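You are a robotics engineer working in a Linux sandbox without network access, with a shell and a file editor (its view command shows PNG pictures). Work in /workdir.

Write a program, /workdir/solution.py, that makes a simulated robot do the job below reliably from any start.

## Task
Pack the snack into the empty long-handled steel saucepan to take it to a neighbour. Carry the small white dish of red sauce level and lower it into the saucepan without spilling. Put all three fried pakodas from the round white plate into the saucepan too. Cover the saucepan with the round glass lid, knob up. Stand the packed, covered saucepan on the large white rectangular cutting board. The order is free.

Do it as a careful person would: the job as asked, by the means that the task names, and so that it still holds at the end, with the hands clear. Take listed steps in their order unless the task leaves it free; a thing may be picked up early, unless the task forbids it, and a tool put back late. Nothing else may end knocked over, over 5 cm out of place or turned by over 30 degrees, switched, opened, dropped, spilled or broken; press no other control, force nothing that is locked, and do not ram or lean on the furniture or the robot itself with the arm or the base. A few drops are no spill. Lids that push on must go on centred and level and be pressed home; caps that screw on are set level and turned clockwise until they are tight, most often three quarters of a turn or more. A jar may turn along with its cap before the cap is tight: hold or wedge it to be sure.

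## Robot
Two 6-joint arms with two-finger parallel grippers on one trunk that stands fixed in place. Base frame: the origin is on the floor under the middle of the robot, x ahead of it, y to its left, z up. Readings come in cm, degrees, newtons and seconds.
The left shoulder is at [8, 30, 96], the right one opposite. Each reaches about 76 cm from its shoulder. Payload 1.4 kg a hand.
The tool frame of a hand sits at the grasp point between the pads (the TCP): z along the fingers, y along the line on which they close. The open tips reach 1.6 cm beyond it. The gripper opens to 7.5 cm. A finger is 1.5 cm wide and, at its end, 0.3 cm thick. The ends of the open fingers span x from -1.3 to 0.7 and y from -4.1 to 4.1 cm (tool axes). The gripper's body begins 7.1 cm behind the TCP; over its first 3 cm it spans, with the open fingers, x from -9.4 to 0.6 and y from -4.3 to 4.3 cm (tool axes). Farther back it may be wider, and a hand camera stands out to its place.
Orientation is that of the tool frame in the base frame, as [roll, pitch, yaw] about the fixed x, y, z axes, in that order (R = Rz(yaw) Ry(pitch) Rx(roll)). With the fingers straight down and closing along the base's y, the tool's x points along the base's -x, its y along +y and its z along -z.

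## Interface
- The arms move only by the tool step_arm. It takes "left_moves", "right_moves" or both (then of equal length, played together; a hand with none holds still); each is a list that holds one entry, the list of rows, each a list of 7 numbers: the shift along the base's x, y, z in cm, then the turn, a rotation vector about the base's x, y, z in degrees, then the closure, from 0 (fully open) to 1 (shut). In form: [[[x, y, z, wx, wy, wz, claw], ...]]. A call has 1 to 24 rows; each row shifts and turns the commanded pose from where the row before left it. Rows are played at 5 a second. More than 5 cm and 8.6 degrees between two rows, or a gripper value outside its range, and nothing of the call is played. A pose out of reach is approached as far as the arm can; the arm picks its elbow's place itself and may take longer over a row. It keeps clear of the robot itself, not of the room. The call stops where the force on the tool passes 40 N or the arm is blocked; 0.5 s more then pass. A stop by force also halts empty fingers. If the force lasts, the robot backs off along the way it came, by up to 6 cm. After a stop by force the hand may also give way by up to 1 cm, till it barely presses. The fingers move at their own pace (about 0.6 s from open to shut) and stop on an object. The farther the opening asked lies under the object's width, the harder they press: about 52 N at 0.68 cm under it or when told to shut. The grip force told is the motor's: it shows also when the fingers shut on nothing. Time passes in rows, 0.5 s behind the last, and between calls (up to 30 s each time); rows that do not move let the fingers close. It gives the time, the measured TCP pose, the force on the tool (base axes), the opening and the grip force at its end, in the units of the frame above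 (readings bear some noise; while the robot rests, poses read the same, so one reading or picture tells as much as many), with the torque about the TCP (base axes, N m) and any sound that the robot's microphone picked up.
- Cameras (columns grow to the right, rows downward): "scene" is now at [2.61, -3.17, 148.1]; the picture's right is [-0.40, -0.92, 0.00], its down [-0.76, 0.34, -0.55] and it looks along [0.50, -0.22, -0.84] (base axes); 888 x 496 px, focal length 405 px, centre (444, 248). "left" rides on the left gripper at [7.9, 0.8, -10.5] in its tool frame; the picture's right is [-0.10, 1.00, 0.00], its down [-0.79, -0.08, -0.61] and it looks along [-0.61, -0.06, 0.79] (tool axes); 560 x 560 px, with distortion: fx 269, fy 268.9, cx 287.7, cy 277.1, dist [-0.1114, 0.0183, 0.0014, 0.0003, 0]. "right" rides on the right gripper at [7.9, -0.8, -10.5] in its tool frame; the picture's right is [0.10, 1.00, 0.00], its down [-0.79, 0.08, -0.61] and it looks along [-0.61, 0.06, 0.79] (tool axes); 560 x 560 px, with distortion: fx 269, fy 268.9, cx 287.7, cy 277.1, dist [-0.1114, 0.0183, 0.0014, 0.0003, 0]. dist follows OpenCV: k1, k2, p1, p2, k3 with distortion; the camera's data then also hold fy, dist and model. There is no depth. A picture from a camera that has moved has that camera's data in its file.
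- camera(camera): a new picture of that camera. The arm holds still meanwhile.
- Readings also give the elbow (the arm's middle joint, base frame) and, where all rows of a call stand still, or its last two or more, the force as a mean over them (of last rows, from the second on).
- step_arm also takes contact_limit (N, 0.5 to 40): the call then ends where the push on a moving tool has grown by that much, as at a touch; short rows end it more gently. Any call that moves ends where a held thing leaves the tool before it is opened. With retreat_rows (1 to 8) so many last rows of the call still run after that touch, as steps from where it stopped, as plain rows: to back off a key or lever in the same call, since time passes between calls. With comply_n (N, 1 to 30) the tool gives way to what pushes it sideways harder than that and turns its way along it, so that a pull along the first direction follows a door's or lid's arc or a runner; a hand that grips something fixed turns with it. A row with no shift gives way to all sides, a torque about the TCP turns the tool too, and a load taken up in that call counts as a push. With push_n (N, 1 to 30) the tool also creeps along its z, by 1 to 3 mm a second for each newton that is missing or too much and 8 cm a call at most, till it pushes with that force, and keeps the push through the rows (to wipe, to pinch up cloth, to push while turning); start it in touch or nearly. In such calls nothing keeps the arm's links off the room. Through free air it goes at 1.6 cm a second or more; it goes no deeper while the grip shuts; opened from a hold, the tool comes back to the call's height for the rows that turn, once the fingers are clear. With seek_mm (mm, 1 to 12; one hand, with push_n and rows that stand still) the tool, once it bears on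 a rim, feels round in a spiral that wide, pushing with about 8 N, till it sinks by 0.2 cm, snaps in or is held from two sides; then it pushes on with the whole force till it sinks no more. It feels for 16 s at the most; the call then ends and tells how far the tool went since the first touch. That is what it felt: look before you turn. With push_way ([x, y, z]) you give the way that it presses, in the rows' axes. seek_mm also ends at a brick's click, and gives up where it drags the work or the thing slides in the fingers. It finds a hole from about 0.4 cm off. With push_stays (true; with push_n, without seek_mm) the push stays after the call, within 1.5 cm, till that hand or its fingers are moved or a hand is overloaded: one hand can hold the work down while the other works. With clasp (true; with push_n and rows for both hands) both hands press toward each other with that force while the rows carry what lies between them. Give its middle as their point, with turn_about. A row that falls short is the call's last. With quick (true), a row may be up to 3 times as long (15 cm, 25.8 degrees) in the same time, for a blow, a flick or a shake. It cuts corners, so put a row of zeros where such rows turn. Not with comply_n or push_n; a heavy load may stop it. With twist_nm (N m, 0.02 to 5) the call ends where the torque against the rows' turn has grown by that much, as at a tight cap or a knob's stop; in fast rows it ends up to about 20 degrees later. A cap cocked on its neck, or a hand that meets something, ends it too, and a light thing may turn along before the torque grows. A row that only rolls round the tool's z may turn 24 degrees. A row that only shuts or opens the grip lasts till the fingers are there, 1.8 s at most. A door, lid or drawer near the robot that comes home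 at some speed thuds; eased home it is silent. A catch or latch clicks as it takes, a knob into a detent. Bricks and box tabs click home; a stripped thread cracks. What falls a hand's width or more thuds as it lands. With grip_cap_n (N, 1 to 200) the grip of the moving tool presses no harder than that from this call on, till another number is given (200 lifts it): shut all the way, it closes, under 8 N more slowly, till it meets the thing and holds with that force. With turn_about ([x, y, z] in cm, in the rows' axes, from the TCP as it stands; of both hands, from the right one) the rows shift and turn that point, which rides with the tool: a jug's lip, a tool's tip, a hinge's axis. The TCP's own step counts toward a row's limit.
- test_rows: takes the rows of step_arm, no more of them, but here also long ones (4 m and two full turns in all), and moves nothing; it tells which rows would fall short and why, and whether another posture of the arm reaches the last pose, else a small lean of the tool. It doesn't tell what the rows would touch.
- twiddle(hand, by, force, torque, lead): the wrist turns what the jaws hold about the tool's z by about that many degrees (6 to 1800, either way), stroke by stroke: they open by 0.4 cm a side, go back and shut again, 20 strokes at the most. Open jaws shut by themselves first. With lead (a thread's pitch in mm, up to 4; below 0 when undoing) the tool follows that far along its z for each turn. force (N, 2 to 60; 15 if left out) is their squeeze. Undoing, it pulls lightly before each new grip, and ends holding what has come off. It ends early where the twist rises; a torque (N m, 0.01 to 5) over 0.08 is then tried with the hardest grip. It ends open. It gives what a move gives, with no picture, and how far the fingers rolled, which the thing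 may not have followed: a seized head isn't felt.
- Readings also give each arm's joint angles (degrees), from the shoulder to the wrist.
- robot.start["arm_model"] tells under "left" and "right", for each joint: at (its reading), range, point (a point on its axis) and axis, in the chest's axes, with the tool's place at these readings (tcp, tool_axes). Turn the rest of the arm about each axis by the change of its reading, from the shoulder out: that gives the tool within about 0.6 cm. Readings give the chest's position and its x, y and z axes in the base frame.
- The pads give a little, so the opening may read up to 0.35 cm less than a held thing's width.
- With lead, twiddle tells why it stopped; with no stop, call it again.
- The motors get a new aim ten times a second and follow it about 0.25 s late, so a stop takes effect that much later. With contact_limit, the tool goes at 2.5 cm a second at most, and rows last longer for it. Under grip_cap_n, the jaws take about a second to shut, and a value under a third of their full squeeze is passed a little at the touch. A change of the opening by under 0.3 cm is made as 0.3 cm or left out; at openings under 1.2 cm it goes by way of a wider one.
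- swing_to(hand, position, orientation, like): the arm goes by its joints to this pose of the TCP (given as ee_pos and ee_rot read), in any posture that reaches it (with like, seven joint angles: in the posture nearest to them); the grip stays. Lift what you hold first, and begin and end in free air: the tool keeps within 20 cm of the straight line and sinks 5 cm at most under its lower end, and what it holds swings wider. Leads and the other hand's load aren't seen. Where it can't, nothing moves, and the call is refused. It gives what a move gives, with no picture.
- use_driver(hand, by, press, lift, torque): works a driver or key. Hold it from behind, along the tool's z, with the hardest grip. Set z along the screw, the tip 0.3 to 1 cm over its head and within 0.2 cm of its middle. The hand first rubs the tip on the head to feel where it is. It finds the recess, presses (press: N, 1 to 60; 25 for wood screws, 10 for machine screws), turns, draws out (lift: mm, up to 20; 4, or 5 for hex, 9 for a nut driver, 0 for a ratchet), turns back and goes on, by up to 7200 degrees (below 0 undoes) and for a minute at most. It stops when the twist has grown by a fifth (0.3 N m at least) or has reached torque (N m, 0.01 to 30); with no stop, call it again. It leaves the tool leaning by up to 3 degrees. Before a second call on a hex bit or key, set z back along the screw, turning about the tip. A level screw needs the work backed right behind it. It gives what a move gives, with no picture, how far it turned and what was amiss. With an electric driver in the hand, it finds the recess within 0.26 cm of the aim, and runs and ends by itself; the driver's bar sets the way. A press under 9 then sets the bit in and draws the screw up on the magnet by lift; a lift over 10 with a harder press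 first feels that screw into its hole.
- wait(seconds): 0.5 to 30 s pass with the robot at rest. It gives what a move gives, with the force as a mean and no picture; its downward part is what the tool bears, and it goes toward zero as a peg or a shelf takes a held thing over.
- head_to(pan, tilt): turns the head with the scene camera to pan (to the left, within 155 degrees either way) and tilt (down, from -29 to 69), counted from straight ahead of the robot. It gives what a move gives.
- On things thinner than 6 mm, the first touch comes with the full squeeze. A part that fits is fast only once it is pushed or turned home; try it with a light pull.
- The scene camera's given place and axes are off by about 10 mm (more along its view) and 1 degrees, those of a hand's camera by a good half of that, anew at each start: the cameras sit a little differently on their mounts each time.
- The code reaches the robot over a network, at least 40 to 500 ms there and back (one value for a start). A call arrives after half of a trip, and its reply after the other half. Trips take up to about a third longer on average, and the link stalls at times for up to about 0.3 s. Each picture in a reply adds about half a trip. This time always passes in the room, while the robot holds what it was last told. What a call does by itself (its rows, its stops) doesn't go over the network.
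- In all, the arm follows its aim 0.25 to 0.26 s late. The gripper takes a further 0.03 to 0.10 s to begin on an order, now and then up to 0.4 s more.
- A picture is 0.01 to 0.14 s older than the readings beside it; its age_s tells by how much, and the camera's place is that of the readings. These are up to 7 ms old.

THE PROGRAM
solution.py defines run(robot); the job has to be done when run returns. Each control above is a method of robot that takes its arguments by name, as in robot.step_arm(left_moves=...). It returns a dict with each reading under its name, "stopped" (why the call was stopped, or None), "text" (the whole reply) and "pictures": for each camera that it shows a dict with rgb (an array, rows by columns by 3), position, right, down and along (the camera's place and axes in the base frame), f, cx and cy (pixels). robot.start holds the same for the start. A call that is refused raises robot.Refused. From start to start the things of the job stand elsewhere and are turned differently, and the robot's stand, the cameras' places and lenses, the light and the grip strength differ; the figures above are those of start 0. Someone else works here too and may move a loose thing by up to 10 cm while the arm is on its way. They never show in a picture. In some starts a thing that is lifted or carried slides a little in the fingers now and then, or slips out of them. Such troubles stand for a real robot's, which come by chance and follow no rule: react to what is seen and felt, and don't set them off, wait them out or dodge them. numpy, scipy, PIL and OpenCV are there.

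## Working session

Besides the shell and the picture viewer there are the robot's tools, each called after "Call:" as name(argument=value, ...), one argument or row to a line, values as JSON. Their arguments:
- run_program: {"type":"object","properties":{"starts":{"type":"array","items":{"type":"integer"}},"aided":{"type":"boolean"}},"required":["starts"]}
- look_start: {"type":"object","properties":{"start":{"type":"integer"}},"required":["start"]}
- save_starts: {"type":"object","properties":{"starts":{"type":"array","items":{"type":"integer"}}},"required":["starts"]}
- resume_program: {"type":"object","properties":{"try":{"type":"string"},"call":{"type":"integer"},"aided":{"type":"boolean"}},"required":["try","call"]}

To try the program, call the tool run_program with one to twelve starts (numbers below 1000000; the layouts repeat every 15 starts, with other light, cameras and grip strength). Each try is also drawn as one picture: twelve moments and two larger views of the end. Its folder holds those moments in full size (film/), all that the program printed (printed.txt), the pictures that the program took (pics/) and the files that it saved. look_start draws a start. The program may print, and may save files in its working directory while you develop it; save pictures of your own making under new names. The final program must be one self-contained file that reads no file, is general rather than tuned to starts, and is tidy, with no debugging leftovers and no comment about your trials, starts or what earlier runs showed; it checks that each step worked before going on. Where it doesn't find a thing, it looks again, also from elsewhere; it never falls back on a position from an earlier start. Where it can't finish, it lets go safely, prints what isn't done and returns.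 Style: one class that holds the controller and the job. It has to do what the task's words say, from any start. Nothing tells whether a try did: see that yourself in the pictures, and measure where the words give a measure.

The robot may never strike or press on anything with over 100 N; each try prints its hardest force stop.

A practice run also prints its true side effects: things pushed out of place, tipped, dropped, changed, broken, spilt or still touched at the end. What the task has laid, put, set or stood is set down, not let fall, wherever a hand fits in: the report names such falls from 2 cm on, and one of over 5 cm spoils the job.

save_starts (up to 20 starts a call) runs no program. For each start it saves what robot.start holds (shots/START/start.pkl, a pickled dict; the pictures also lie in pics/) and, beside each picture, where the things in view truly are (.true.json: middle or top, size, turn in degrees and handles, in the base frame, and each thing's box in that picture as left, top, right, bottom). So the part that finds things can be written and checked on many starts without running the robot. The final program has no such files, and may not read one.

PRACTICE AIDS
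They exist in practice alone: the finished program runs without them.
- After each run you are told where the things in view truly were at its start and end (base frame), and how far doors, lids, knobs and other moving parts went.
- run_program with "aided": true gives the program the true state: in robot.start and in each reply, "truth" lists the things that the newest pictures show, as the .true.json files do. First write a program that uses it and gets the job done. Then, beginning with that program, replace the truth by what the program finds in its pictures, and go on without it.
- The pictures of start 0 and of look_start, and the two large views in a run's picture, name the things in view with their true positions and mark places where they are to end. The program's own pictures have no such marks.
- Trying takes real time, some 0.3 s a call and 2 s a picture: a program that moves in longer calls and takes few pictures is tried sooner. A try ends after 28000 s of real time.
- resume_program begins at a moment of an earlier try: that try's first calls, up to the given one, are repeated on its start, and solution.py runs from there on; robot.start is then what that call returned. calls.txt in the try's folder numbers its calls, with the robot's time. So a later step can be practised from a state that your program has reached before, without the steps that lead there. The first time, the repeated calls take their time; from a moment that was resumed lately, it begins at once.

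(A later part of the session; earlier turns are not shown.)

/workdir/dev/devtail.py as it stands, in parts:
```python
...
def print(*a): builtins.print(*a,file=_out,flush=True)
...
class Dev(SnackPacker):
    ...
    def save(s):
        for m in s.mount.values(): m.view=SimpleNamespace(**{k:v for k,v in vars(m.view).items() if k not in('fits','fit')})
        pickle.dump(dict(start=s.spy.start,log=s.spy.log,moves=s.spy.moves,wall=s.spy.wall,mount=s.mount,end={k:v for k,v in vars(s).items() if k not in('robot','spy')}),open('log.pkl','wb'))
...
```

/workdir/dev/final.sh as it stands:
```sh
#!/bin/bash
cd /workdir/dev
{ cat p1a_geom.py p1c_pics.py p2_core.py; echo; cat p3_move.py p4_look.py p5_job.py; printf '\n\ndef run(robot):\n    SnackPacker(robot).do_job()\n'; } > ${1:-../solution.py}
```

```bash
cd /workdir; cp dev/final_030.py solution.py; wc -l solution.py; ls dev | head -80; cat dev/o.sh; cat dev/e17.py
```

```text
1826 solution.py
bak1
bak2
bak3
bak4
bak5
bak6
bak7
base.py
devtail.py
devtail_old.txt
e.py
e1.py
e10.py
e11.py
e12.py
e13.py
e14.py
e15.py
e16.py
e17.py
e2.py
e3.py
e4.py
e5.py
e6.py
e7.py
e8.py
e9.py
ed.py
errfit.py
ff.pkl
final.sh
final_030.py
fing.py
hd.pkl
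kin.py
known_views.pkl
lay.py
lead.txt
mk.sh
mv.py
nar.pkl
o.sh
off.py
old_p1.txt
old_p1_geom.txt
p1a_geom.py
p1c_old.txt
p1c_pics.py
p2_core.py
p3_move.py
p4_look.py
p5_job.py
probe.txt
probe79.py
probe_head.txt
prof.py
ring.pkl
s1.txt
s2.txt
sh2.py
sheet.py
sim.py
sim10.py
sim2.py
sim3.py
sim4.py
sum.sh
t1.py
t2.py
t3.py
t4.py
t5.py
t6.py
t_aim.py
t_arm.py
t_bl.py
t_bl2.py
t_bl3.py
t_bl4.py
#!/bin/bash
# compact view of out.txt: o.sh RUN START
cat /workdir/runs/$(printf %03d $1)_start$2/out.txt | sed 's/ *true / T/; s/ yaw / y/; s/ grip / g/; s/  */ /g; s/\[ /[/g; s/pack_pakodas/pp/; s/bring_pan_near/bpn/; s/move short/ms/; s/check_place/cp/'| cut -c1-${3:-150}
class End(BaseException): pass
def main(b):
    b.prepare();b.survey();h='left';rng=np.random.default_rng(int(abs(b.state[19])*1e5))
    for name,roll in (('plate',-60),('plate',60),('pan',0)): b.look_at(h,name,roll=roll*DEG)
    b.park(h)
    if b.rim('dish')[0]<59.5:
        home=b.rim('dish').copy()
        def planner():
            g=b.grasps(h,'dish');k=g.scores.argmax()
            return SimpleNamespace(middle=g.middle,position=g.positions[k],rot=g.rots[k])
        def back(): return b.plan_carry(h,'dish',b.resting('dish',home,0),np.zeros((1,1)),('plate',))
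        for radius in (rng.uniform(11.6,12.4),rng.uniform(10.2,11.4)):
            b.take(h,'dish',planner);p,R=b.over_start()
            spot=b.rim('plate')+radius*heading(bearing(home-b.rim('plate')));print('TEST radius',radius)
            b.move(h,p+at_height(spot-b.held.grasp.middle,0.3),R,pace=1.0);b.way_out[h]=[(b.pose(h)[0]+3*UP,R)];b.let_go()
            for k in range(3):
                try:
                    b.recover();b.tell('dish',b.rim('dish'),'SURVEY');b.take(h,'dish',back);b.set_down(back,None);print('TEST OK');break
                except Setback as e: print('SB',e)
            else: return
            if b.reading['time_s']>190: break
        return
    orig=Dev.set_down;b.count=0
    def set_down(planner,target=None):
        b.count+=1
        if b.count==1:
            p,R=planner().keys[0];b.travel(h,p+rng.uniform(-1.5,1.5,3)*[1,1,0],R);b.let_go();raise Setback('TEST drop')
        orig(b,planner,target);print('TEST laid',b.delivered,b.relaid);b.look_into_pan(h);raise End
    b.set_down=set_down
    b.prepare=b.calibrate=lambda:None
    try: b.do_job()
    except End: b.park(h)
```

```bash
cd /workdir; for s in 4 6 19 21 34; do echo "== $s"; dev/o.sh 33 $s 170 | grep -E "SB|Setback|TEST|LEAN|SURVEY|Not done|rror" | head -20; done; for s in 0 1 2 3 5 8 9; do echo "== $s"; dev/o.sh 33 $s 170 | grep -E "SB|Setback|TEST|Not done|rror|unpack" | head -12; done
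```

```text
== 4
TEST radius 12.344131665470542
 SURVEY dish T[53.1 6. 89.4] y-97.0 tilt 28 [85.3, 93.5] err [0.17 -0.49]
SB the dish isn't where it was
 SURVEY dish T[53.1 6. 89.4] y-97.0 tilt 28 [85.3, 93.5] err [0.17 -0.49]
SB the dish isn't where it was
 SURVEY dish T[53.1 6. 89.4] y-97.0 tilt 28 [85.3, 93.5] err [0.17 -0.49]
SB the dish isn't where it was
== 6
TEST radius 11.602735100729785
 SURVEY dish T[52.5 6.3 89.5] y-101.0 tilt 35 [85.0, 94.1] err [0.96 -0.73]
SB the dish isn't where it was
 SURVEY dish T[52.5 6.3 89.5] y-101.0 tilt 35 [85.0, 94.1] err [0.96 -0.73]
SB the dish isn't where it was
 SURVEY dish T[52.5 6.3 89.5] y-101.0 tilt 35 [85.0, 94.1] err [0.96 -0.48]
SB the dish isn't where it was
== 19
TEST radius 11.969216157172804
 SURVEY dish T[52.6 6. 89.5] y-102.0 tilt 30 [85.2, 93.7] err [0.49 0.01]
SB the dish isn't where it was
 SURVEY dish T[52.6 6. 89.5] y-102.0 tilt 30 [85.2, 93.7] err [0.49 0.01]
SB the dish isn't where it was
 SURVEY dish T[52.6 6. 89.5] y-102.0 tilt 30 [85.2, 93.7] err [0.49 0.01]
SB the dish isn't where it was
== 21
TEST radius 11.644781277975673
 SURVEY dish T[52.7 6. 89.5] y-100.0 tilt 30 [85.2, 93.7] err [0.08 0.31]
SB the dish isn't where it was
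 SURVEY dish T[52.7 6. 89.5] y-100.0 tilt 30 [85.2, 93.7] err [0.08 0.31]
SB the dish isn't where it was
 SURVEY dish T[52.7 6. 89.5] y-100.0 tilt 30 [85.2, 93.7] err [0.08 0.31]
SB the dish isn't where it was
== 34
TEST radius 11.82492864033243
 SURVEY dish T[52.6 6.3 89.5] y-96.0 tilt 34 [85.0, 94.1] err [1.43 -0.57]
SB the dish isn't where it was
 SURVEY dish T[52.6 6.3 89.5] y-96.0 tilt 34 [85.0, 94.1] err [1.43 -0.57]
SB the dish isn't where it was
 SURVEY dish T[52.6 6.3 89.5] y-96.0 tilt 34 [85.0, 94.1] err [1.18 -0.32]
SB the dish isn't where it was
== 0
Setback: the fingers missed the pakoda
Setback: TEST drop
Setback: the fingers missed the pakoda
Setback: the left hand can't get at the pakoda
TEST laid 0 2
== 1
Setback: TEST drop
Setback: the left hand can't get at the pakoda
Setback: the left hand can't get at the pakoda
Setback: the fingers missed the pakoda
TEST laid 0 2
== 2
Setback: TEST drop
Setback: the pakoda slipped out of the fingers
TEST laid 0 1
== 3
Setback: TEST drop
Setback: the left hand can't get at the pakoda
Setback: the left hand can't get at the pakoda
TEST laid 0 2
== 5
Setback: the saucepan was stopped on its way: stopped in row 9 (right hand): the held thing left the tool; the commanded pose is now the measured one
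Setback: TEST drop
Setback: the left hand can't get at the pakoda
Setback: the left hand can't get at the pakoda
TEST laid 0 2
== 8
Setback: TEST drop
Setback: the left hand can't get at the pakoda
Setback: the left hand can't get at the pakoda
TEST laid 0 2
== 9
Setback: the fingers missed the pakoda
Setback: the pakoda slipped out of the fingers
Setback: the pakoda isn't where it was
Setback: TEST drop
TEST laid 0 1
```

```bash
cd /workdir; cat dev/p5_job.py
```

```text
    # ------------------------------------------------------------------------ taking and setting down

    def grasps(self, hand, name):
        """The best grasp of each kind that a hand has of a thing."""
        middle = self.place_of(name)
        radial, swings = self.radial(hand, middle), degrees(-50, 50, 10)
        kinds = len(swings)
        if name == "pakoda":
            tilt, roll, swing = grid(degrees(4, 34, 6), degrees(-100, 100, 20), swings)
            rots = leaning(radial + swing, tilt, roll)
            rise = fingertip_rise(hand_points(GRIPS[name].gap, self.mount[hand], 2.0), rots, 0.1)
            positions = middle - rots @ PAKODA_IN_HAND + np.outer(rise, UP)
            across = np.cos(2 * bearing(rots[:, :, 1]) - np.angle(self.narrow))
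            liking = 2 * across - np.abs(tilt - 8 * DEG) - 2 * np.abs(rots[:, 2, 1]) - 2 * rise
        elif name == "lid":
            tilt, swing = grid(degrees(46, 64, 3), swings)
            rots = leaning(radial + swing, tilt)
            positions, liking = middle + KNOB_OVER_RIM * UP - 0.4 * rots[:, :, 2], -np.abs(tilt - 50 * DEG)
        else:
            tilts, liked = (degrees(23, 56, 3), 26 * DEG) if name == "dish" else (degrees(45, 65, 5), 50 * DEG)
            side, tilt, swing = grid([1, -1], tilts, swings)
            positions, rots = pinch_pose(name, middle, radial + swing, side, tilt)
            liking, kinds = -3 * np.abs(tilt - liked), kinds if name == "dish" else 1
        grip = GRIPS[name]
        places, poses = self.as_it_lies(name, positions, rots)
        obstacles = self.obstacles("knob" if name == "lid" else name)
        scores = self.rate(hand, [(places + grip.height * UP, poses), (places, poses)], liking - 0.4 * np.abs(swing),
                           hand_points(grip.gap, self.mount[hand], 1.2), obstacles,
                           0.9 if name == "pakoda" else 1.8).reshape(-1, kinds)
        best = (scores.argmax(axis=1) + kinds * np.arange(len(scores)))[np.isfinite(scores.max(axis=1))]
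        if not len(best):
            raise Setback(f"the {hand} hand can't get at the {name}")
        return SimpleNamespace(middle=middle, positions=positions[best], rots=rots[best], scores=scores.ravel()[best])

    def plan_carry(self, hand, name, spots, liking, support, entry=None, grasps=None):
        """The best way to take a thing and set it down level at one of the spots, or None.

        The liking is given for each spot, or for each spot and each of the turns in TURNS.
        """
        grasps = grasps or (self.held.grasp if self.held else self.grasps(hand, name))
        shapes = np.array([thing_points(name, self.handle + angle) for angle in TURNS])
        others = self.obstacles("counter", "floors", *support, *self.parts(name))
        room = clearance(spots[:, None, None] + shapes, others)
        cramped = 2 * np.maximum(GRIPS[name].room - room, 0) ** 2
        liking = np.where(room > 0.1, liking - cramped - 0.1 * np.abs(TURNS), -np.inf)
        spot, angle = np.nonzero(np.isfinite(liking))
        grasp, pair = grid(np.arange(len(grasps.scores)), np.arange(len(spot)))
        spot, angle = spot[pair], angle[pair]
        if not len(spot):
            return None
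        positions, rots = carried(grasps.positions[grasp], grasps.rots[grasp], grasps.middle, spots[spot], TURNS[angle])
        keys, tight = [positions + GRIPS[name].hover * UP, positions], name == "dish" and "pan" in support
        if entry is not None:
            keys.insert(0, positions + entry - spots[spot])
        scores = self.rate(hand, [(key, rots) for key in keys], grasps.scores[grasp] + liking[spot, angle],
                           hand_points(GRIPS[name].parting, self.mount[hand], 0.8 if tight else 2.0),
                           self.obstacles(*self.parts(name)), 0.9 if tight else 1.8)
        best = scores.argmax()
        if np.isinf(scores[best]):
            return None
        return SimpleNamespace(score=scores[best], middle=grasps.middle, position=grasps.positions[grasp[best]],
                               rot=grasps.rots[grasp[best]], spot=spots[spot[best]],
                               keys=[(key[best], rots[best]) for key in keys])

    def grasp(self, hand, name, planner):
        """Look at a thing and grasp it as the planner says."""
        grip = GRIPS[name]
        self.park(*set(HANDS) - {hand})
        self.claw[hand] = 1 - grip.gap / 7.5
        for attempt in range(4):
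            was = self.place_of(name)
            self.look_at(hand, name, needed(planner(), name).rot)
            plan = needed(planner(), name)
            position, rot = self.as_it_lies(name, plan.position, plan.rot)
            above = position + grip.height * UP, rot
            self.travel(hand, *above)
            self.move(hand, *above, within=0.45)
            place = self.check_place(hand, name)
            if place is None and attempt and flat(plan.middle - was) < 1:
                place = plan.middle
            if place is not None and flat(place - plan.middle) < 1.5:
                break
        else:
            raise Setback(f"the {name} doesn't stay where it is")
        position = position + place - plan.middle
        self.way_out[hand] = [above]
        if self.move(hand, position, rot, pace=0.9, within=0.25, tries=3 if name == "pakoda" else 8) > 0.9:
            raise Setback(f"the hand met something on its way to the {name}")
        over = self.pose(hand)[0][2] - position[2]
        if name == "pakoda" and over > 0.2:
            # Fingertips that press on the floor would stall under so light a squeeze.
            self.play({hand: [np.r_[1.6 * over * UP, 0, 0, 0], STILL]})
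        middle, aim = (place - at_height(position, self.pose(hand)[0][2])) @ rot, self.read_pose(hand)
        self.set_gap(hand, 0, grip.force)
        if not grip.widths[0] < self.gap(hand) < grip.widths[1]:
            self.set_gap(hand, grip.gap)
            raise Setback(f"the fingers missed the {name}")
        grasp = SimpleNamespace(middle=place, positions=(place - plan.rot @ middle)[None], rots=plan.rot[None],
                                scores=np.zeros(1))
        self.held = SimpleNamespace(hand=hand, name=name, width=self.gap(hand), middle=middle, grasp=grasp, aim=aim,
                                    points=middle + thing_points(name, self.handle) @ plan.rot)

    def take(self, hand, name, planner):
        """Grasp a thing and lift it. A pakoda that feels wide is grasped anew, across its other side."""
        self.grasp(hand, name, planner)
        if name == "pakoda" and self.gap(hand) > PAKODA_NARROW:
            self.narrow = -2 * np.exp(2j * bearing(self.held.grasp.rots[0][:, 1]))
            self.held = None
            self.set_gap(hand, GRIPS[name].gap)
            self.grasp(hand, name, planner)
        self.lift()

    def lift(self):
        """Raise what is held clear of its support."""
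        hand, name, grip = self.held.hand, self.held.name, GRIPS[self.held.name]
        position, rot = self.over_start()
        self.way_out[hand] = ()
        self.move(hand, position, rot, pace=0.8, within=grip.within + 0.4)
        if position[2] - self.pose(hand)[0][2] > 0.6 * grip.hover:
            raise Setback(f"the {name} doesn't come up")

    def set_down(self, planner, target):
        """Carry what is held to where the planner says, lower it, let go and rise."""
        hand, name = self.held.hand, self.held.name
        grip, steady = GRIPS[name], False
        for _ in range(4):
            plan = needed(planner(), name)
            self.travel(hand, *plan.keys[0])
            self.move(hand, *plan.keys[0], pace=1.0, within=grip.within)
            was = self.rim(target or name)
            place = self.check_place(hand, target) if target else was
            if place is None and steady:
                place = was
            if place is None:
                self.travel(hand, *self.over_start())
                if self.sight(self.picture("scene"), target) is None:
                    raise Setback(f"the {target} isn't where it was")
                steady = flat(self.rim(target) - was) < 1
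            elif flat(place - was) < 1.5:
                break
        else:
            raise Setback(f"the {target} doesn't stay where it is")
        keys = [(position + place - was, rot) for position, rot in plan.keys]
        for count, key in enumerate(keys[1:]):
            self.way_out[hand] = keys[count::-1]
            short = self.move(hand, *key, pace=1.0) if name == "pakoda" or key is not keys[-1] else self.land(*key)
            if short > grip.slide:
                raise Setback(f"the {name} met something on its way down")
        self.let_go()
        self.withdraw(hand)

    def shift_pan(self, planner, target=None):
        """Grasp the saucepan, carry it to where the planner says and let go. The arm bears it only by
        trailing its command by far, and a call that ends like that counts as blocked. So the command
        leads by just the sag, and one slow call takes the saucepan from support to support."""
        def load(rot):
            spin = turn_between(start[1], rot)[2]
            lever = rot @ self.held.middle + HANDLE_TORQUE / weight * heading(self.handle + spin)
            return weight * np.r_[UP, np.cross(lever, UP)]

        hand = "right"
        self.grasp(hand, "pan", planner)
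        if target and self.sight(self.picture("scene"), target) is None:
            raise Setback(f"the {target} isn't where it was")
        weight = WEIGHTS["pan"] + WEIGHTS["dish"] * self.in_pan(self.rim("dish")) + WEIGHTS["pakoda"] * len(self.packed)
        start, (above, end) = self.pose(hand), needed(planner(), "pan").keys
        keys = [start, self.over_start(), *self.route(hand, self.over_start(), above), end]
        positions, rots = between(*(np.array(part)[None] for part in zip(*keys)), 5)
        aims = [self.aim_for(hand, position, rot, load(rot)) for position, rot in zip(positions[0], rots[0])]
        stopped = self.play({hand: even_rows([self.held.aim, *aims, self.aim_for(hand, *end)])}, contact_limit=40)
        if stopped:
            raise Setback(f"the saucepan was stopped on its way: {stopped}")
        if self.ease(*end) > GRIPS["pan"].slide:
            raise Setback("the saucepan met something on its way down")
        self.let_go()
        self.withdraw(hand)

    def over_start(self):
        """The pose in which the loaded hand was just after lifting."""
        return self.held.grasp.positions[0] + GRIPS[self.held.name].hover * UP, self.held.grasp.rots[0]

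    def land(self, position, rot):
        """Lower what is held to a pose and rest it there. Gives how far it stays above."""
        hand = self.held.hand
        for count in range(3):
            stopped = self.go(hand, [(position, rot)], 0.7)
            lags = not count and not stopped and 0.6 < self.pose(hand)[0][2] - position[2] < 2
            if not lags and SHIFTED not in stopped:
                break
        return self.ease(position, rot)

    def ease(self, position, rot):
        """Hand the weight of what is held over to what lies below, so that the soft arm neither
        presses nor springs back on letting go. Gives how far the tool stays above the pose."""
        hand = self.held.hand
        goal = self.aim_for(hand, position, rot)
        for _ in range(3):
            before = self.read_pose(hand)[0][2]
            eased = at_height(goal[0], before - 0.3), goal[1]
            self.play({hand: straight_rows(way_between(self.held.aim, eased), 0.8) + [STILL]})
            if before - self.read_pose(hand)[0][2] < 0.4:
                return self.pose(hand)[0][2] - position[2]
            if self.pose(hand)[0][2] < position[2] - 2:
                break
        raise Setback(f"nothing bears the {self.held.name}")

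    def let_go(self):
        hand, name = self.held.hand, self.held.name
        if name in ("pan", "lid"):
            tcp, tool = self.pose(hand)
            self.way_out[hand] = [(tcp + GRIPS[name].height * UP, tool)]
        self.note_release()
        self.set_gap(hand, self.gap(hand) + GRIPS[name].parting)

    def resting(self, name, places, base):
        """Where a thing's rim is when it stands at places on a support of this height."""
        places = np.atleast_2d(places)
        return np.c_[places[:, :2], np.full(len(places), self.counter + base + RIMS[name][1])]

    # ------------------------------------------------------------------------ the job

    def bring_pan_near(self):
        """Unless it stands so already, stand the saucepan where the left hand can work deep inside it."""
        def liking(spots, handles):
            away = np.abs(wrap(handles - self.radial("left", spots)[:, None] + 65 * DEG))
            return (-0.5 * np.maximum(self.distance("left", spots) - PACKING_DISTANCE, 0)[:, None] ** 2
                    - 8 * np.maximum(away - 55 * DEG, 0) ** 2)

        def planner():
            pan = self.rim("pan")
            nearest = min(pan[0], self.rim("lid")[0] - 0.5, self.rim("plate")[0] - 1.5)
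            spots = np.stack(grid(nearest + np.arange(0, 9, 1.5), np.arange(-15, 25, 1.0)), 1)
            spots = self.resting("pan", spots, 0)
            spots = spots[np.abs(self.distance("left", spots) - PACKING_DISTANCE) < 4]
            merit = liking(spots, self.handle + TURNS) - 0.03 * flat(spots - pan)[:, None]
            return self.plan_carry("right", "pan", spots, merit, ())

        if liking(self.rim("pan")[None], np.array([self.handle])).item() < -2.5:
            self.shift_pan(planner)

    def plan_insertion(self, grasps=None):
        """The best way to stand the dish in the saucepan, to one side as the left arm sees it."""
        pan = self.rim("pan")
        radial = self.radial("left", pan)
        angle, radius = grid(degrees(-175, 180, 10), [2.7, 3.1])
        spots = self.resting("dish", pan + radius[:, None] * heading(radial + angle), self.base["pan"] + PAN_FLOOR)
        liking = -2 * np.abs(np.abs(angle) - 85 * DEG) * (len(self.packed) < 3) + 0.6 * (radius - 3)
        entry = pan + (RIMS["dish"][1] + 1.2) * UP - 1.5 * heading(radial)
        return self.plan_carry("left", "dish", spots, liking[:, None], ("pan",), entry, grasps)

    def plan_room(self, packed):
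        """How the dish could go into the saucepan beside these pakodas: its spot and the score."""
        side, tilt = grid([1, -1], degrees(23, 29, 3))
        azimuth = np.full(len(side), self.radial("left", self.rim("pan")))
        positions, rots = pinch_pose("dish", np.zeros(3), azimuth, side, tilt)
        grasps = SimpleNamespace(middle=np.zeros(3), positions=positions, rots=rots, scores=np.zeros(len(side)))
        known, self.loose, self.packed = (self.loose, self.packed), [], packed
        plan = self.plan_insertion(grasps)
        self.loose, self.packed = known
        return plan or SimpleNamespace(spot=None, score=-np.inf)

    def dish_spot(self):
        """Where in the saucepan the dish stands or is going to stand."""
        if self.in_pan(self.rim("dish")):
            return self.rim("dish")
        spot = self.plan_room(self.packed).spot
        return needed(self.plan_room([]).spot if spot is None else spot, "dish")

    def unpack_fallen(self, laid):
        """Choose the pakoda that has fallen into the saucepan, beside those laid there, to be laid anew."""
        apart = [min((flat(place - other) for other in laid), default=0) for place in self.packed]
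        self.loose.insert(0, self.packed.pop(np.argmax(apart)))
        self.relaid += 1

    def unpack_one(self):
        """If the pakodas leave the dish no room, choose the one that is most in its way to be laid anew.
        Little room is improved on only a few times, and only by moving one that is easy to get at."""
        def outward(place):
            return flat(place - self.rim("pan"))

        score = self.plan_room(self.packed).score
        if score > (-2.5 if self.relaid < PAKODAS - 1 else -np.inf):
            return
        packed = sorted(self.packed, key=outward)
        scores = [self.plan_room(packed[:k] + packed[k + 1:]).score - 0.3 * outward(place)
                  for k, place in enumerate(packed) if np.isinf(score) or outward(place) < 3.6]
        if scores and max(scores) >= score + 0.5:
            self.loose.insert(0, packed.pop(np.argmax(scores)))
            self.packed, self.delivered, self.relaid = packed, self.delivered - 1, self.relaid + 1

    def plan_slot(self):
        """The best way to lay a pakoda in the saucepan. The side away from the dish's spot is
        filled from as near to the left shoulder as the hand gets."""
        pan = self.rim("pan")
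        radial = self.radial("left", pan)
        angle, radius = grid(degrees(-135, 135, 7.5), [3.8, 4.5, 5.2])
        slots = self.pakoda_level(pan) + radius[:, None] * heading(radial + angle)
        dish = self.dish_spot()
        room = np.min([flat(slots - dish) - 2.5] + [flat(slots - place) for place in self.packed], axis=0)
        room -= 2 * PAKODA_RADIUS
        slot, swing, tilt, roll = grid(np.flatnonzero(room > -0.8), degrees(-80, 80, 20), degrees(4, 36, 8),
                                       degrees(-120, 120, 15))
        if not len(slot):
            return None
        rots = leaning(radial + swing, tilt, roll)
        body = hand_points((self.held.width if self.held else 3.4) + GRIPS["pakoda"].parting, self.mount["left"], 0.8)
        fall = np.maximum(fingertip_rise(body, rots, 0.2), 0.2)
        positions = slots[slot] + np.outer(fall, UP) - rots @ PAKODA_IN_HAND
        entry = pan + (PAKODA_MIDDLE + 2.0) * UP - 1.5 * heading(radial) - rots @ PAKODA_IN_HAND
        liking = 2 * np.abs(angle[slot]) - 3 * np.maximum(0.6 - room[slot], 0) ** 2 + 0.4 * radius[slot] - fall
        keys = [entry, positions + GRIPS["pakoda"].hover * UP, positions]
        obstacles = self.obstacles("pakoda", "packed") + [upright(place, 0.6, place[2] + 0.4) for place in self.packed]
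        scores = self.rate("left", [(key, rots) for key in keys], liking, body, obstacles, 0.9)
        best = scores.argmax()
        if np.isinf(scores[best]):
            return None
        return SimpleNamespace(keys=[(key[best], rots[best]) for key in keys])

    def pack_pakodas(self):
        def planner():
            grasps = self.grasps("left", "pakoda")
            best = (grasps.scores - 0.4 * length(turn_between(grasps.rots, slot.keys[0][1]))).argmax()
            return SimpleNamespace(middle=grasps.middle, position=grasps.positions[best], rot=grasps.rots[best])

        self.bring_pan_near()
        self.park("right")
        for _ in range(PAKODAS + 4):
            laid = self.packed[:self.delivered]
            self.look_into_pan("left")
            self.loose.sort(key=lambda place: self.distance("left", place))
            if self.delivered < len(self.packed) <= PAKODAS - len(self.loose) and self.relaid < PAKODAS - 1:
                self.unpack_fallen(laid)
            elif self.packed and not self.in_pan(self.rim("dish")):
                self.unpack_one()
            counts = len(self.packed), self.delivered
            if min(counts) >= PAKODAS:
                return
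            if not self.loose:
                self.see_loose(self.look_at("left", "plate"))
            if not self.loose and max(counts) >= PAKODAS:
                return
            if not self.loose:
                raise Setback("a pakoda is missing")
            slot = needed(self.plan_slot(), "pakoda")
            self.take("left", "pakoda", planner)
            self.set_down(self.plan_slot, "pan")
            self.delivered += 1
        raise Setback("the pakodas aren't all in the saucepan")

    def pack_dish(self):
        """Make sure that the pakodas leave room, and lower the dish into the saucepan. Where the hand
        can't take it steeply enough for that, the dish first goes onto the empty plate, which is nearer."""
        def to_plate():
            spots = self.resting("dish", self.rim("plate"), PLATE_FLOOR)
            return self.plan_carry("left", "dish", spots, np.zeros((1, 1)), ("plate",))

        if not self.in_pan(self.rim("dish")):
            self.pack_pakodas()
            direct = self.plan_insertion()
            if (direct is None or direct.score < -2.5) and flat(self.rim("dish") - self.rim("plate")) > 4:
                self.take("left", "dish", to_plate)
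                self.set_down(to_plate, "plate")
            self.take("left", "dish", self.plan_insertion)
            self.set_down(self.plan_insertion, "pan")
        seen = self.find(self.look_into_pan("left"), "dish") is not None
        if not seen:
            self.park("left")
            seen = self.sight_anywhere(self.picture("scene"), "dish")
        if not seen or not self.in_pan(self.rim("dish")):
            raise Setback("the dish doesn't show in the saucepan")

    def stand_on_board(self):
        def planner():
            deep, wide = self.board_axes()
            back, aside = grid(np.arange(-4.8, 0.1, 0.6), np.arange(-9, 9.1, 1.5))
            spots = self.rim("board") + np.outer(back, deep) + np.outer(aside, wide)
            spots = self.resting("pan", spots, RIMS["board"][1])
            inside = self.on_board(spots)
            liking = (-0.6 * np.maximum(10.5 - inside, 0) ** 2 - 3 * np.maximum(8.8 - inside, 0)
                      - 0.25 * np.maximum(self.distance("right", spots) - 60, 0) ** 2)
            handles = self.handle + TURNS
            under_hand = np.maximum(np.abs(wrap(handles - self.radial("right", spots)[:, None])) - 140 * DEG, 0)
            overhang = np.maximum(4.5 - self.on_board(spots[:, None] + RIMS["pan"][0] * heading(handles)), 0)
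            merit = liking[:, None] - 4 * under_hand - 0.3 * overhang ** 2
            return self.plan_carry("right", "pan", spots, merit, ("board",))

        if not self.pan_on_board:
            self.shift_pan(planner, "board")
        self.look_at("right", "pan")
        self.check_place("right", "board")
        if not self.pan_on_board:
            raise Setback("the saucepan doesn't stand on the board")

    def cover(self):
        """Lay the lid on the saucepan; lift and shift it again until it lies level in its seat."""
        def planner():
            if not self.covered and not self.pan_on_board:
                raise Setback("the saucepan no longer stands on the board")
            seat = self.lid_seat()
            radial = self.radial("right", seat)
            beside = 0 if self.covered else 3 * heading(radial) + 10 * heading(radial + np.pi / 2)
            entry = seat + 4 * UP - beside
            return self.plan_carry("right", "lid", seat[None], np.zeros((1, 1)), ("pan", "handle"), entry)

        if not self.covered:
            if not self.pan_on_board:
                self.stand_on_board()
            position, rot = needed(planner(), "lid").keys[-1]
            self.travel("right", position + 5 * UP - 3 * heading(self.radial("right", position)), rot)
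            self.sight(self.picture("right"), "pan")
        for _ in range(5):
            if self.covered:
                self.look_at("right", "lid")
                if not self.tilt["lid"].any() and flat(self.rim("lid") - self.rim("pan")) < 1.6:
                    return
            target = None if self.covered else "pan"
            self.take("right", "lid", planner)
            self.set_down(planner, target)
        raise Setback("the lid doesn't lie in its seat")

    def put_back(self):
        """Set down what is held where it was taken; the saucepan stays where it is."""
        if self.held and self.held.name == "pan":
            self.put_down_here()
        elif self.held:
            hand, grasp = self.held.hand, self.held.grasp
            self.travel(hand, *self.over_start())
            self.move(hand, *self.over_start(), pace=1.0, within=GRIPS[self.held.name].within)
            self.way_out[hand] = [self.over_start()]
            self.land(grasp.positions[0], grasp.rots[0])
            self.let_go()

    def put_down_here(self):
        """Lower what is held straight onto whatever lies below it."""
        if self.held:
            tcp, tool = self.pose(self.held.hand)
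            if self.held.name != "pakoda":
                level = self.held.grasp.rots[0]
                tool = turn(turn_between(level, tool)[2] * UP) @ level
            lowest = placed(self.held.points, tcp, tool)[:, 2].min()
            floor = self.counter + self.support(self.held.name, tcp + tool @ self.held.middle)
            self.way_out[self.held.hand] = [(tcp, tool)]
            self.land(tcp - (lowest - floor) * UP, tool)
            self.let_go()

    def recover(self):
        """Put back what is held, clear the view and look at everything anew."""
        self.put_back()
        self.park(*HANDS)
        self.survey()

    def attempt(self, step, *arguments):
        """Do a step and tell whether it worked."""
        try:
            step(*arguments)
            return True
        except (Setback, self.robot.Refused) as setback:
            print("Setback:", setback)
            return False

    def do_job(self):
        """Go through the steps; after a setback, recover and take up the same step again."""
        steps = [(self.prepare, "readying the hands"), (self.survey, "finding the things"),
                 (self.calibrate, "measuring the arms"), (self.pack_pakodas, "putting the pakodas into the saucepan"),
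                 (self.pack_dish, "lowering the dish into the saucepan"),
                 (self.stand_on_board, "standing the saucepan on the board"), (self.cover, "covering the saucepan")]
        setbacks, upset = 0, False
        while steps and setbacks < MOST_SETBACKS:
            if upset and self.known("board"):
                upset = not self.attempt(self.recover)
            else:
                upset = not self.attempt(steps[0][0])
                if not upset:
                    steps.pop(0)
            setbacks += upset
        self.attempt(self.put_back)
        self.attempt(self.put_down_here)
        for hand in self.mount:
            self.attempt(self.park, hand)
        print("Not done: " + "; ".join(label for _, label in steps) if steps else "The job is done.")
```

```bash
cd /workdir; ls runs/030_start73 runs/030_start73/film; python -c "
from PIL import Image
import glob
for f in sorted(glob.glob('runs/030_start73/*.png'))+sorted(glob.glob('runs/030_start73/film/*'))[:20]:
    print(f, Image.open(f).size)
"; ls runs | grep -v _start | head
```

```text
runs/030_start73:
calls.txt
film
film.png
pics
printed.txt
solution.py

runs/030_start73/film:
00_0s.png
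01_23s.png
02_49s.png
03_72s.png
04_101s.png
05_134s.png
06_174s.png
07_218s.png
08_272s.png
09_336s.png
10_401s.png
11_465s.png
runs/030_start73/film.png (1280, 1000)
runs/030_start73/film/00_0s.png (640, 400)
runs/030_start73/film/01_23s.png (640, 400)
runs/030_start73/film/02_49s.png (640, 400)
runs/030_start73/film/03_72s.png (640, 400)
runs/030_start73/film/04_101s.png (640, 400)
runs/030_start73/film/05_134s.png (640, 400)
runs/030_start73/film/06_174s.png (640, 400)
runs/030_start73/film/07_218s.png (640, 400)
runs/030_start73/film/08_272s.png (640, 400)
runs/030_start73/film/09_336s.png (640, 400)
runs/030_start73/film/10_401s.png (640, 400)
runs/030_start73/film/11_465s.png (640, 400)
```

View /workdir/runs/030_start73/film.png

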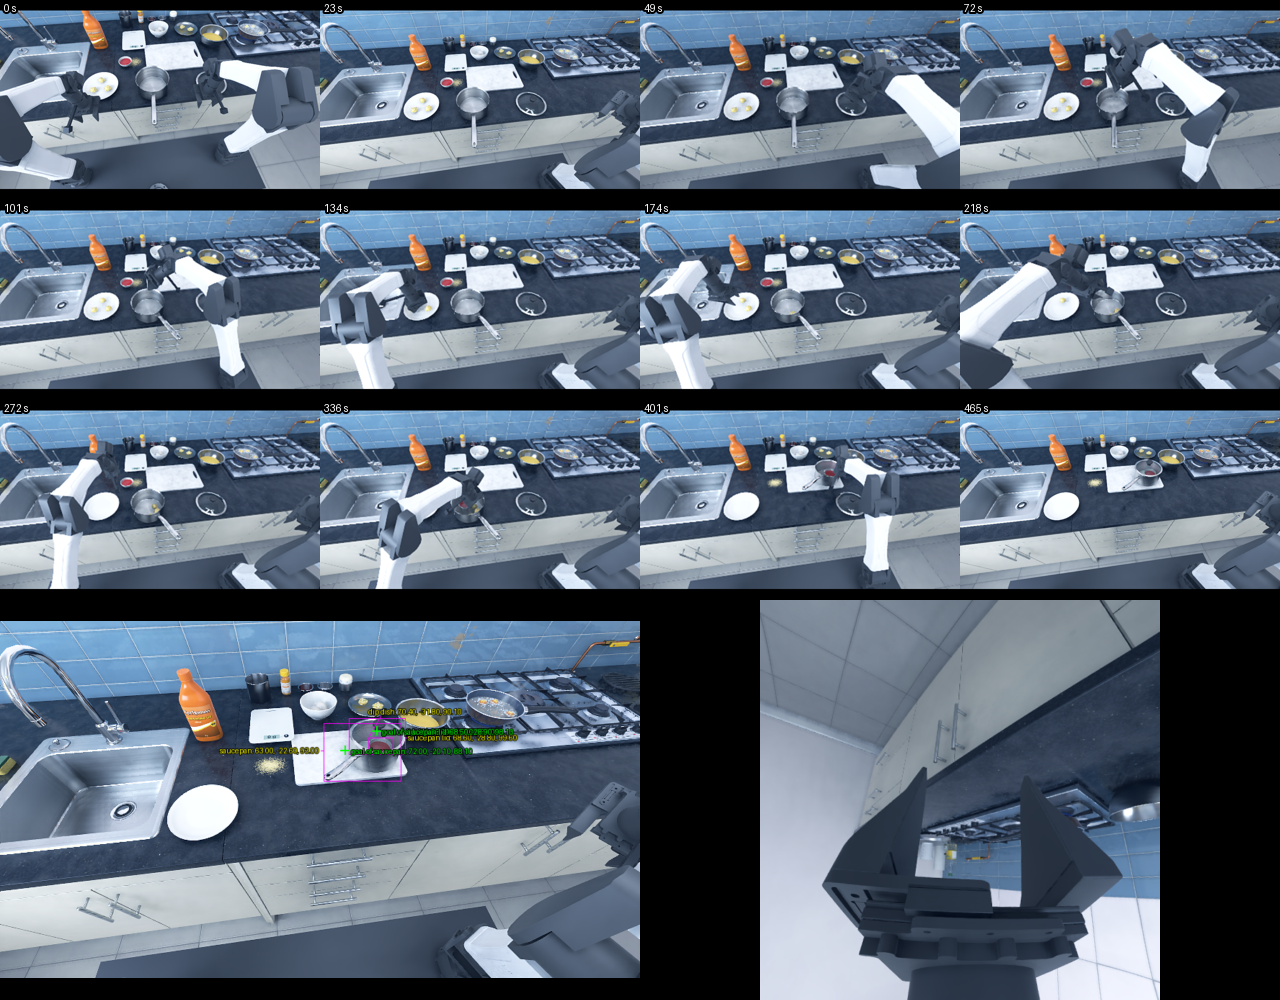

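```bash
cd /workdir; python -c "
from PIL import Image, ImageDraw
import glob
W=Image.new('RGB',(4*440,3*520))
for i,s in enumerate(range(73,85)):
    f=sorted(glob.glob(f'runs/030_start{s}/film/*'))[-1]
    im=Image.open(f).convert('RGB').crop((160,40,520,240)).resize((440,244))
    W.paste(im,((i%4)*440,(i//4)*520))
    p=sorted(glob.glob(f'runs/030_start{s}/pics/*_right.png'))[-1]
    im=Image.open(p).convert('RGB').crop((60,100,500,376))
    W.paste(im,((i%4)*440,(i//4)*520+244))
    ImageDraw.Draw(W).text(((i%4)*440+4,(i//4)*520+4),str(s),fill=(255,255,0))
W.save('pics/ends030.png')
"
```

```text
(no output)
```

View /workdir/pics/ends030.png

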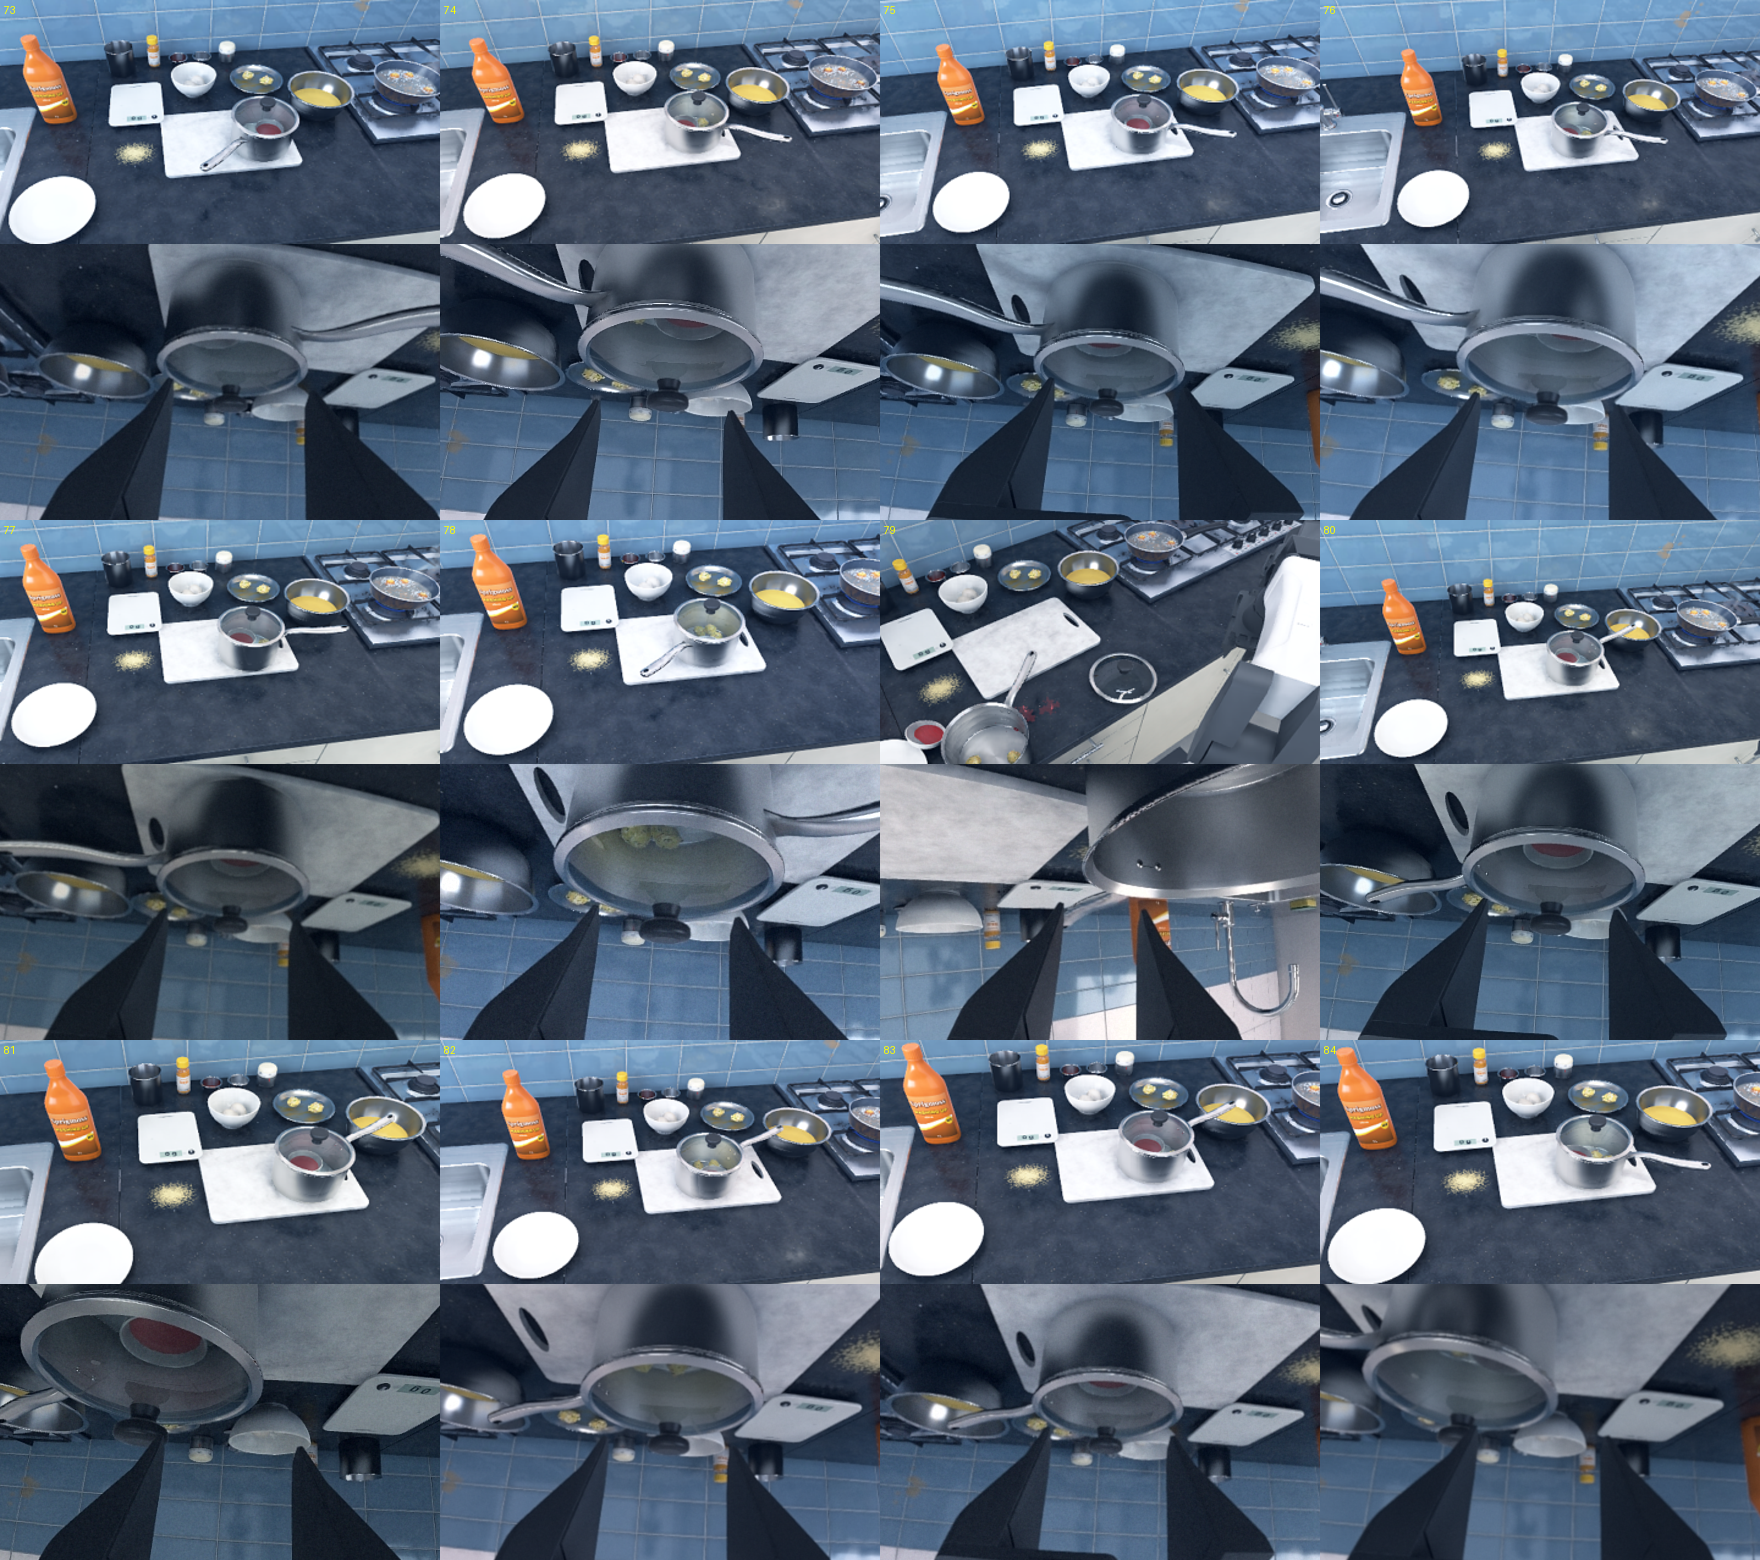

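```bash
cd /workdir/dev; mkdir -p bak8; cp p*.py bak8/; cp bak7/p[1-5]*.py .; ./final.sh; cd ..; cmp solution.py dev/final_030.py && cmp solution.py runs/030_start73/solution.py && echo same
```

```text
same
```

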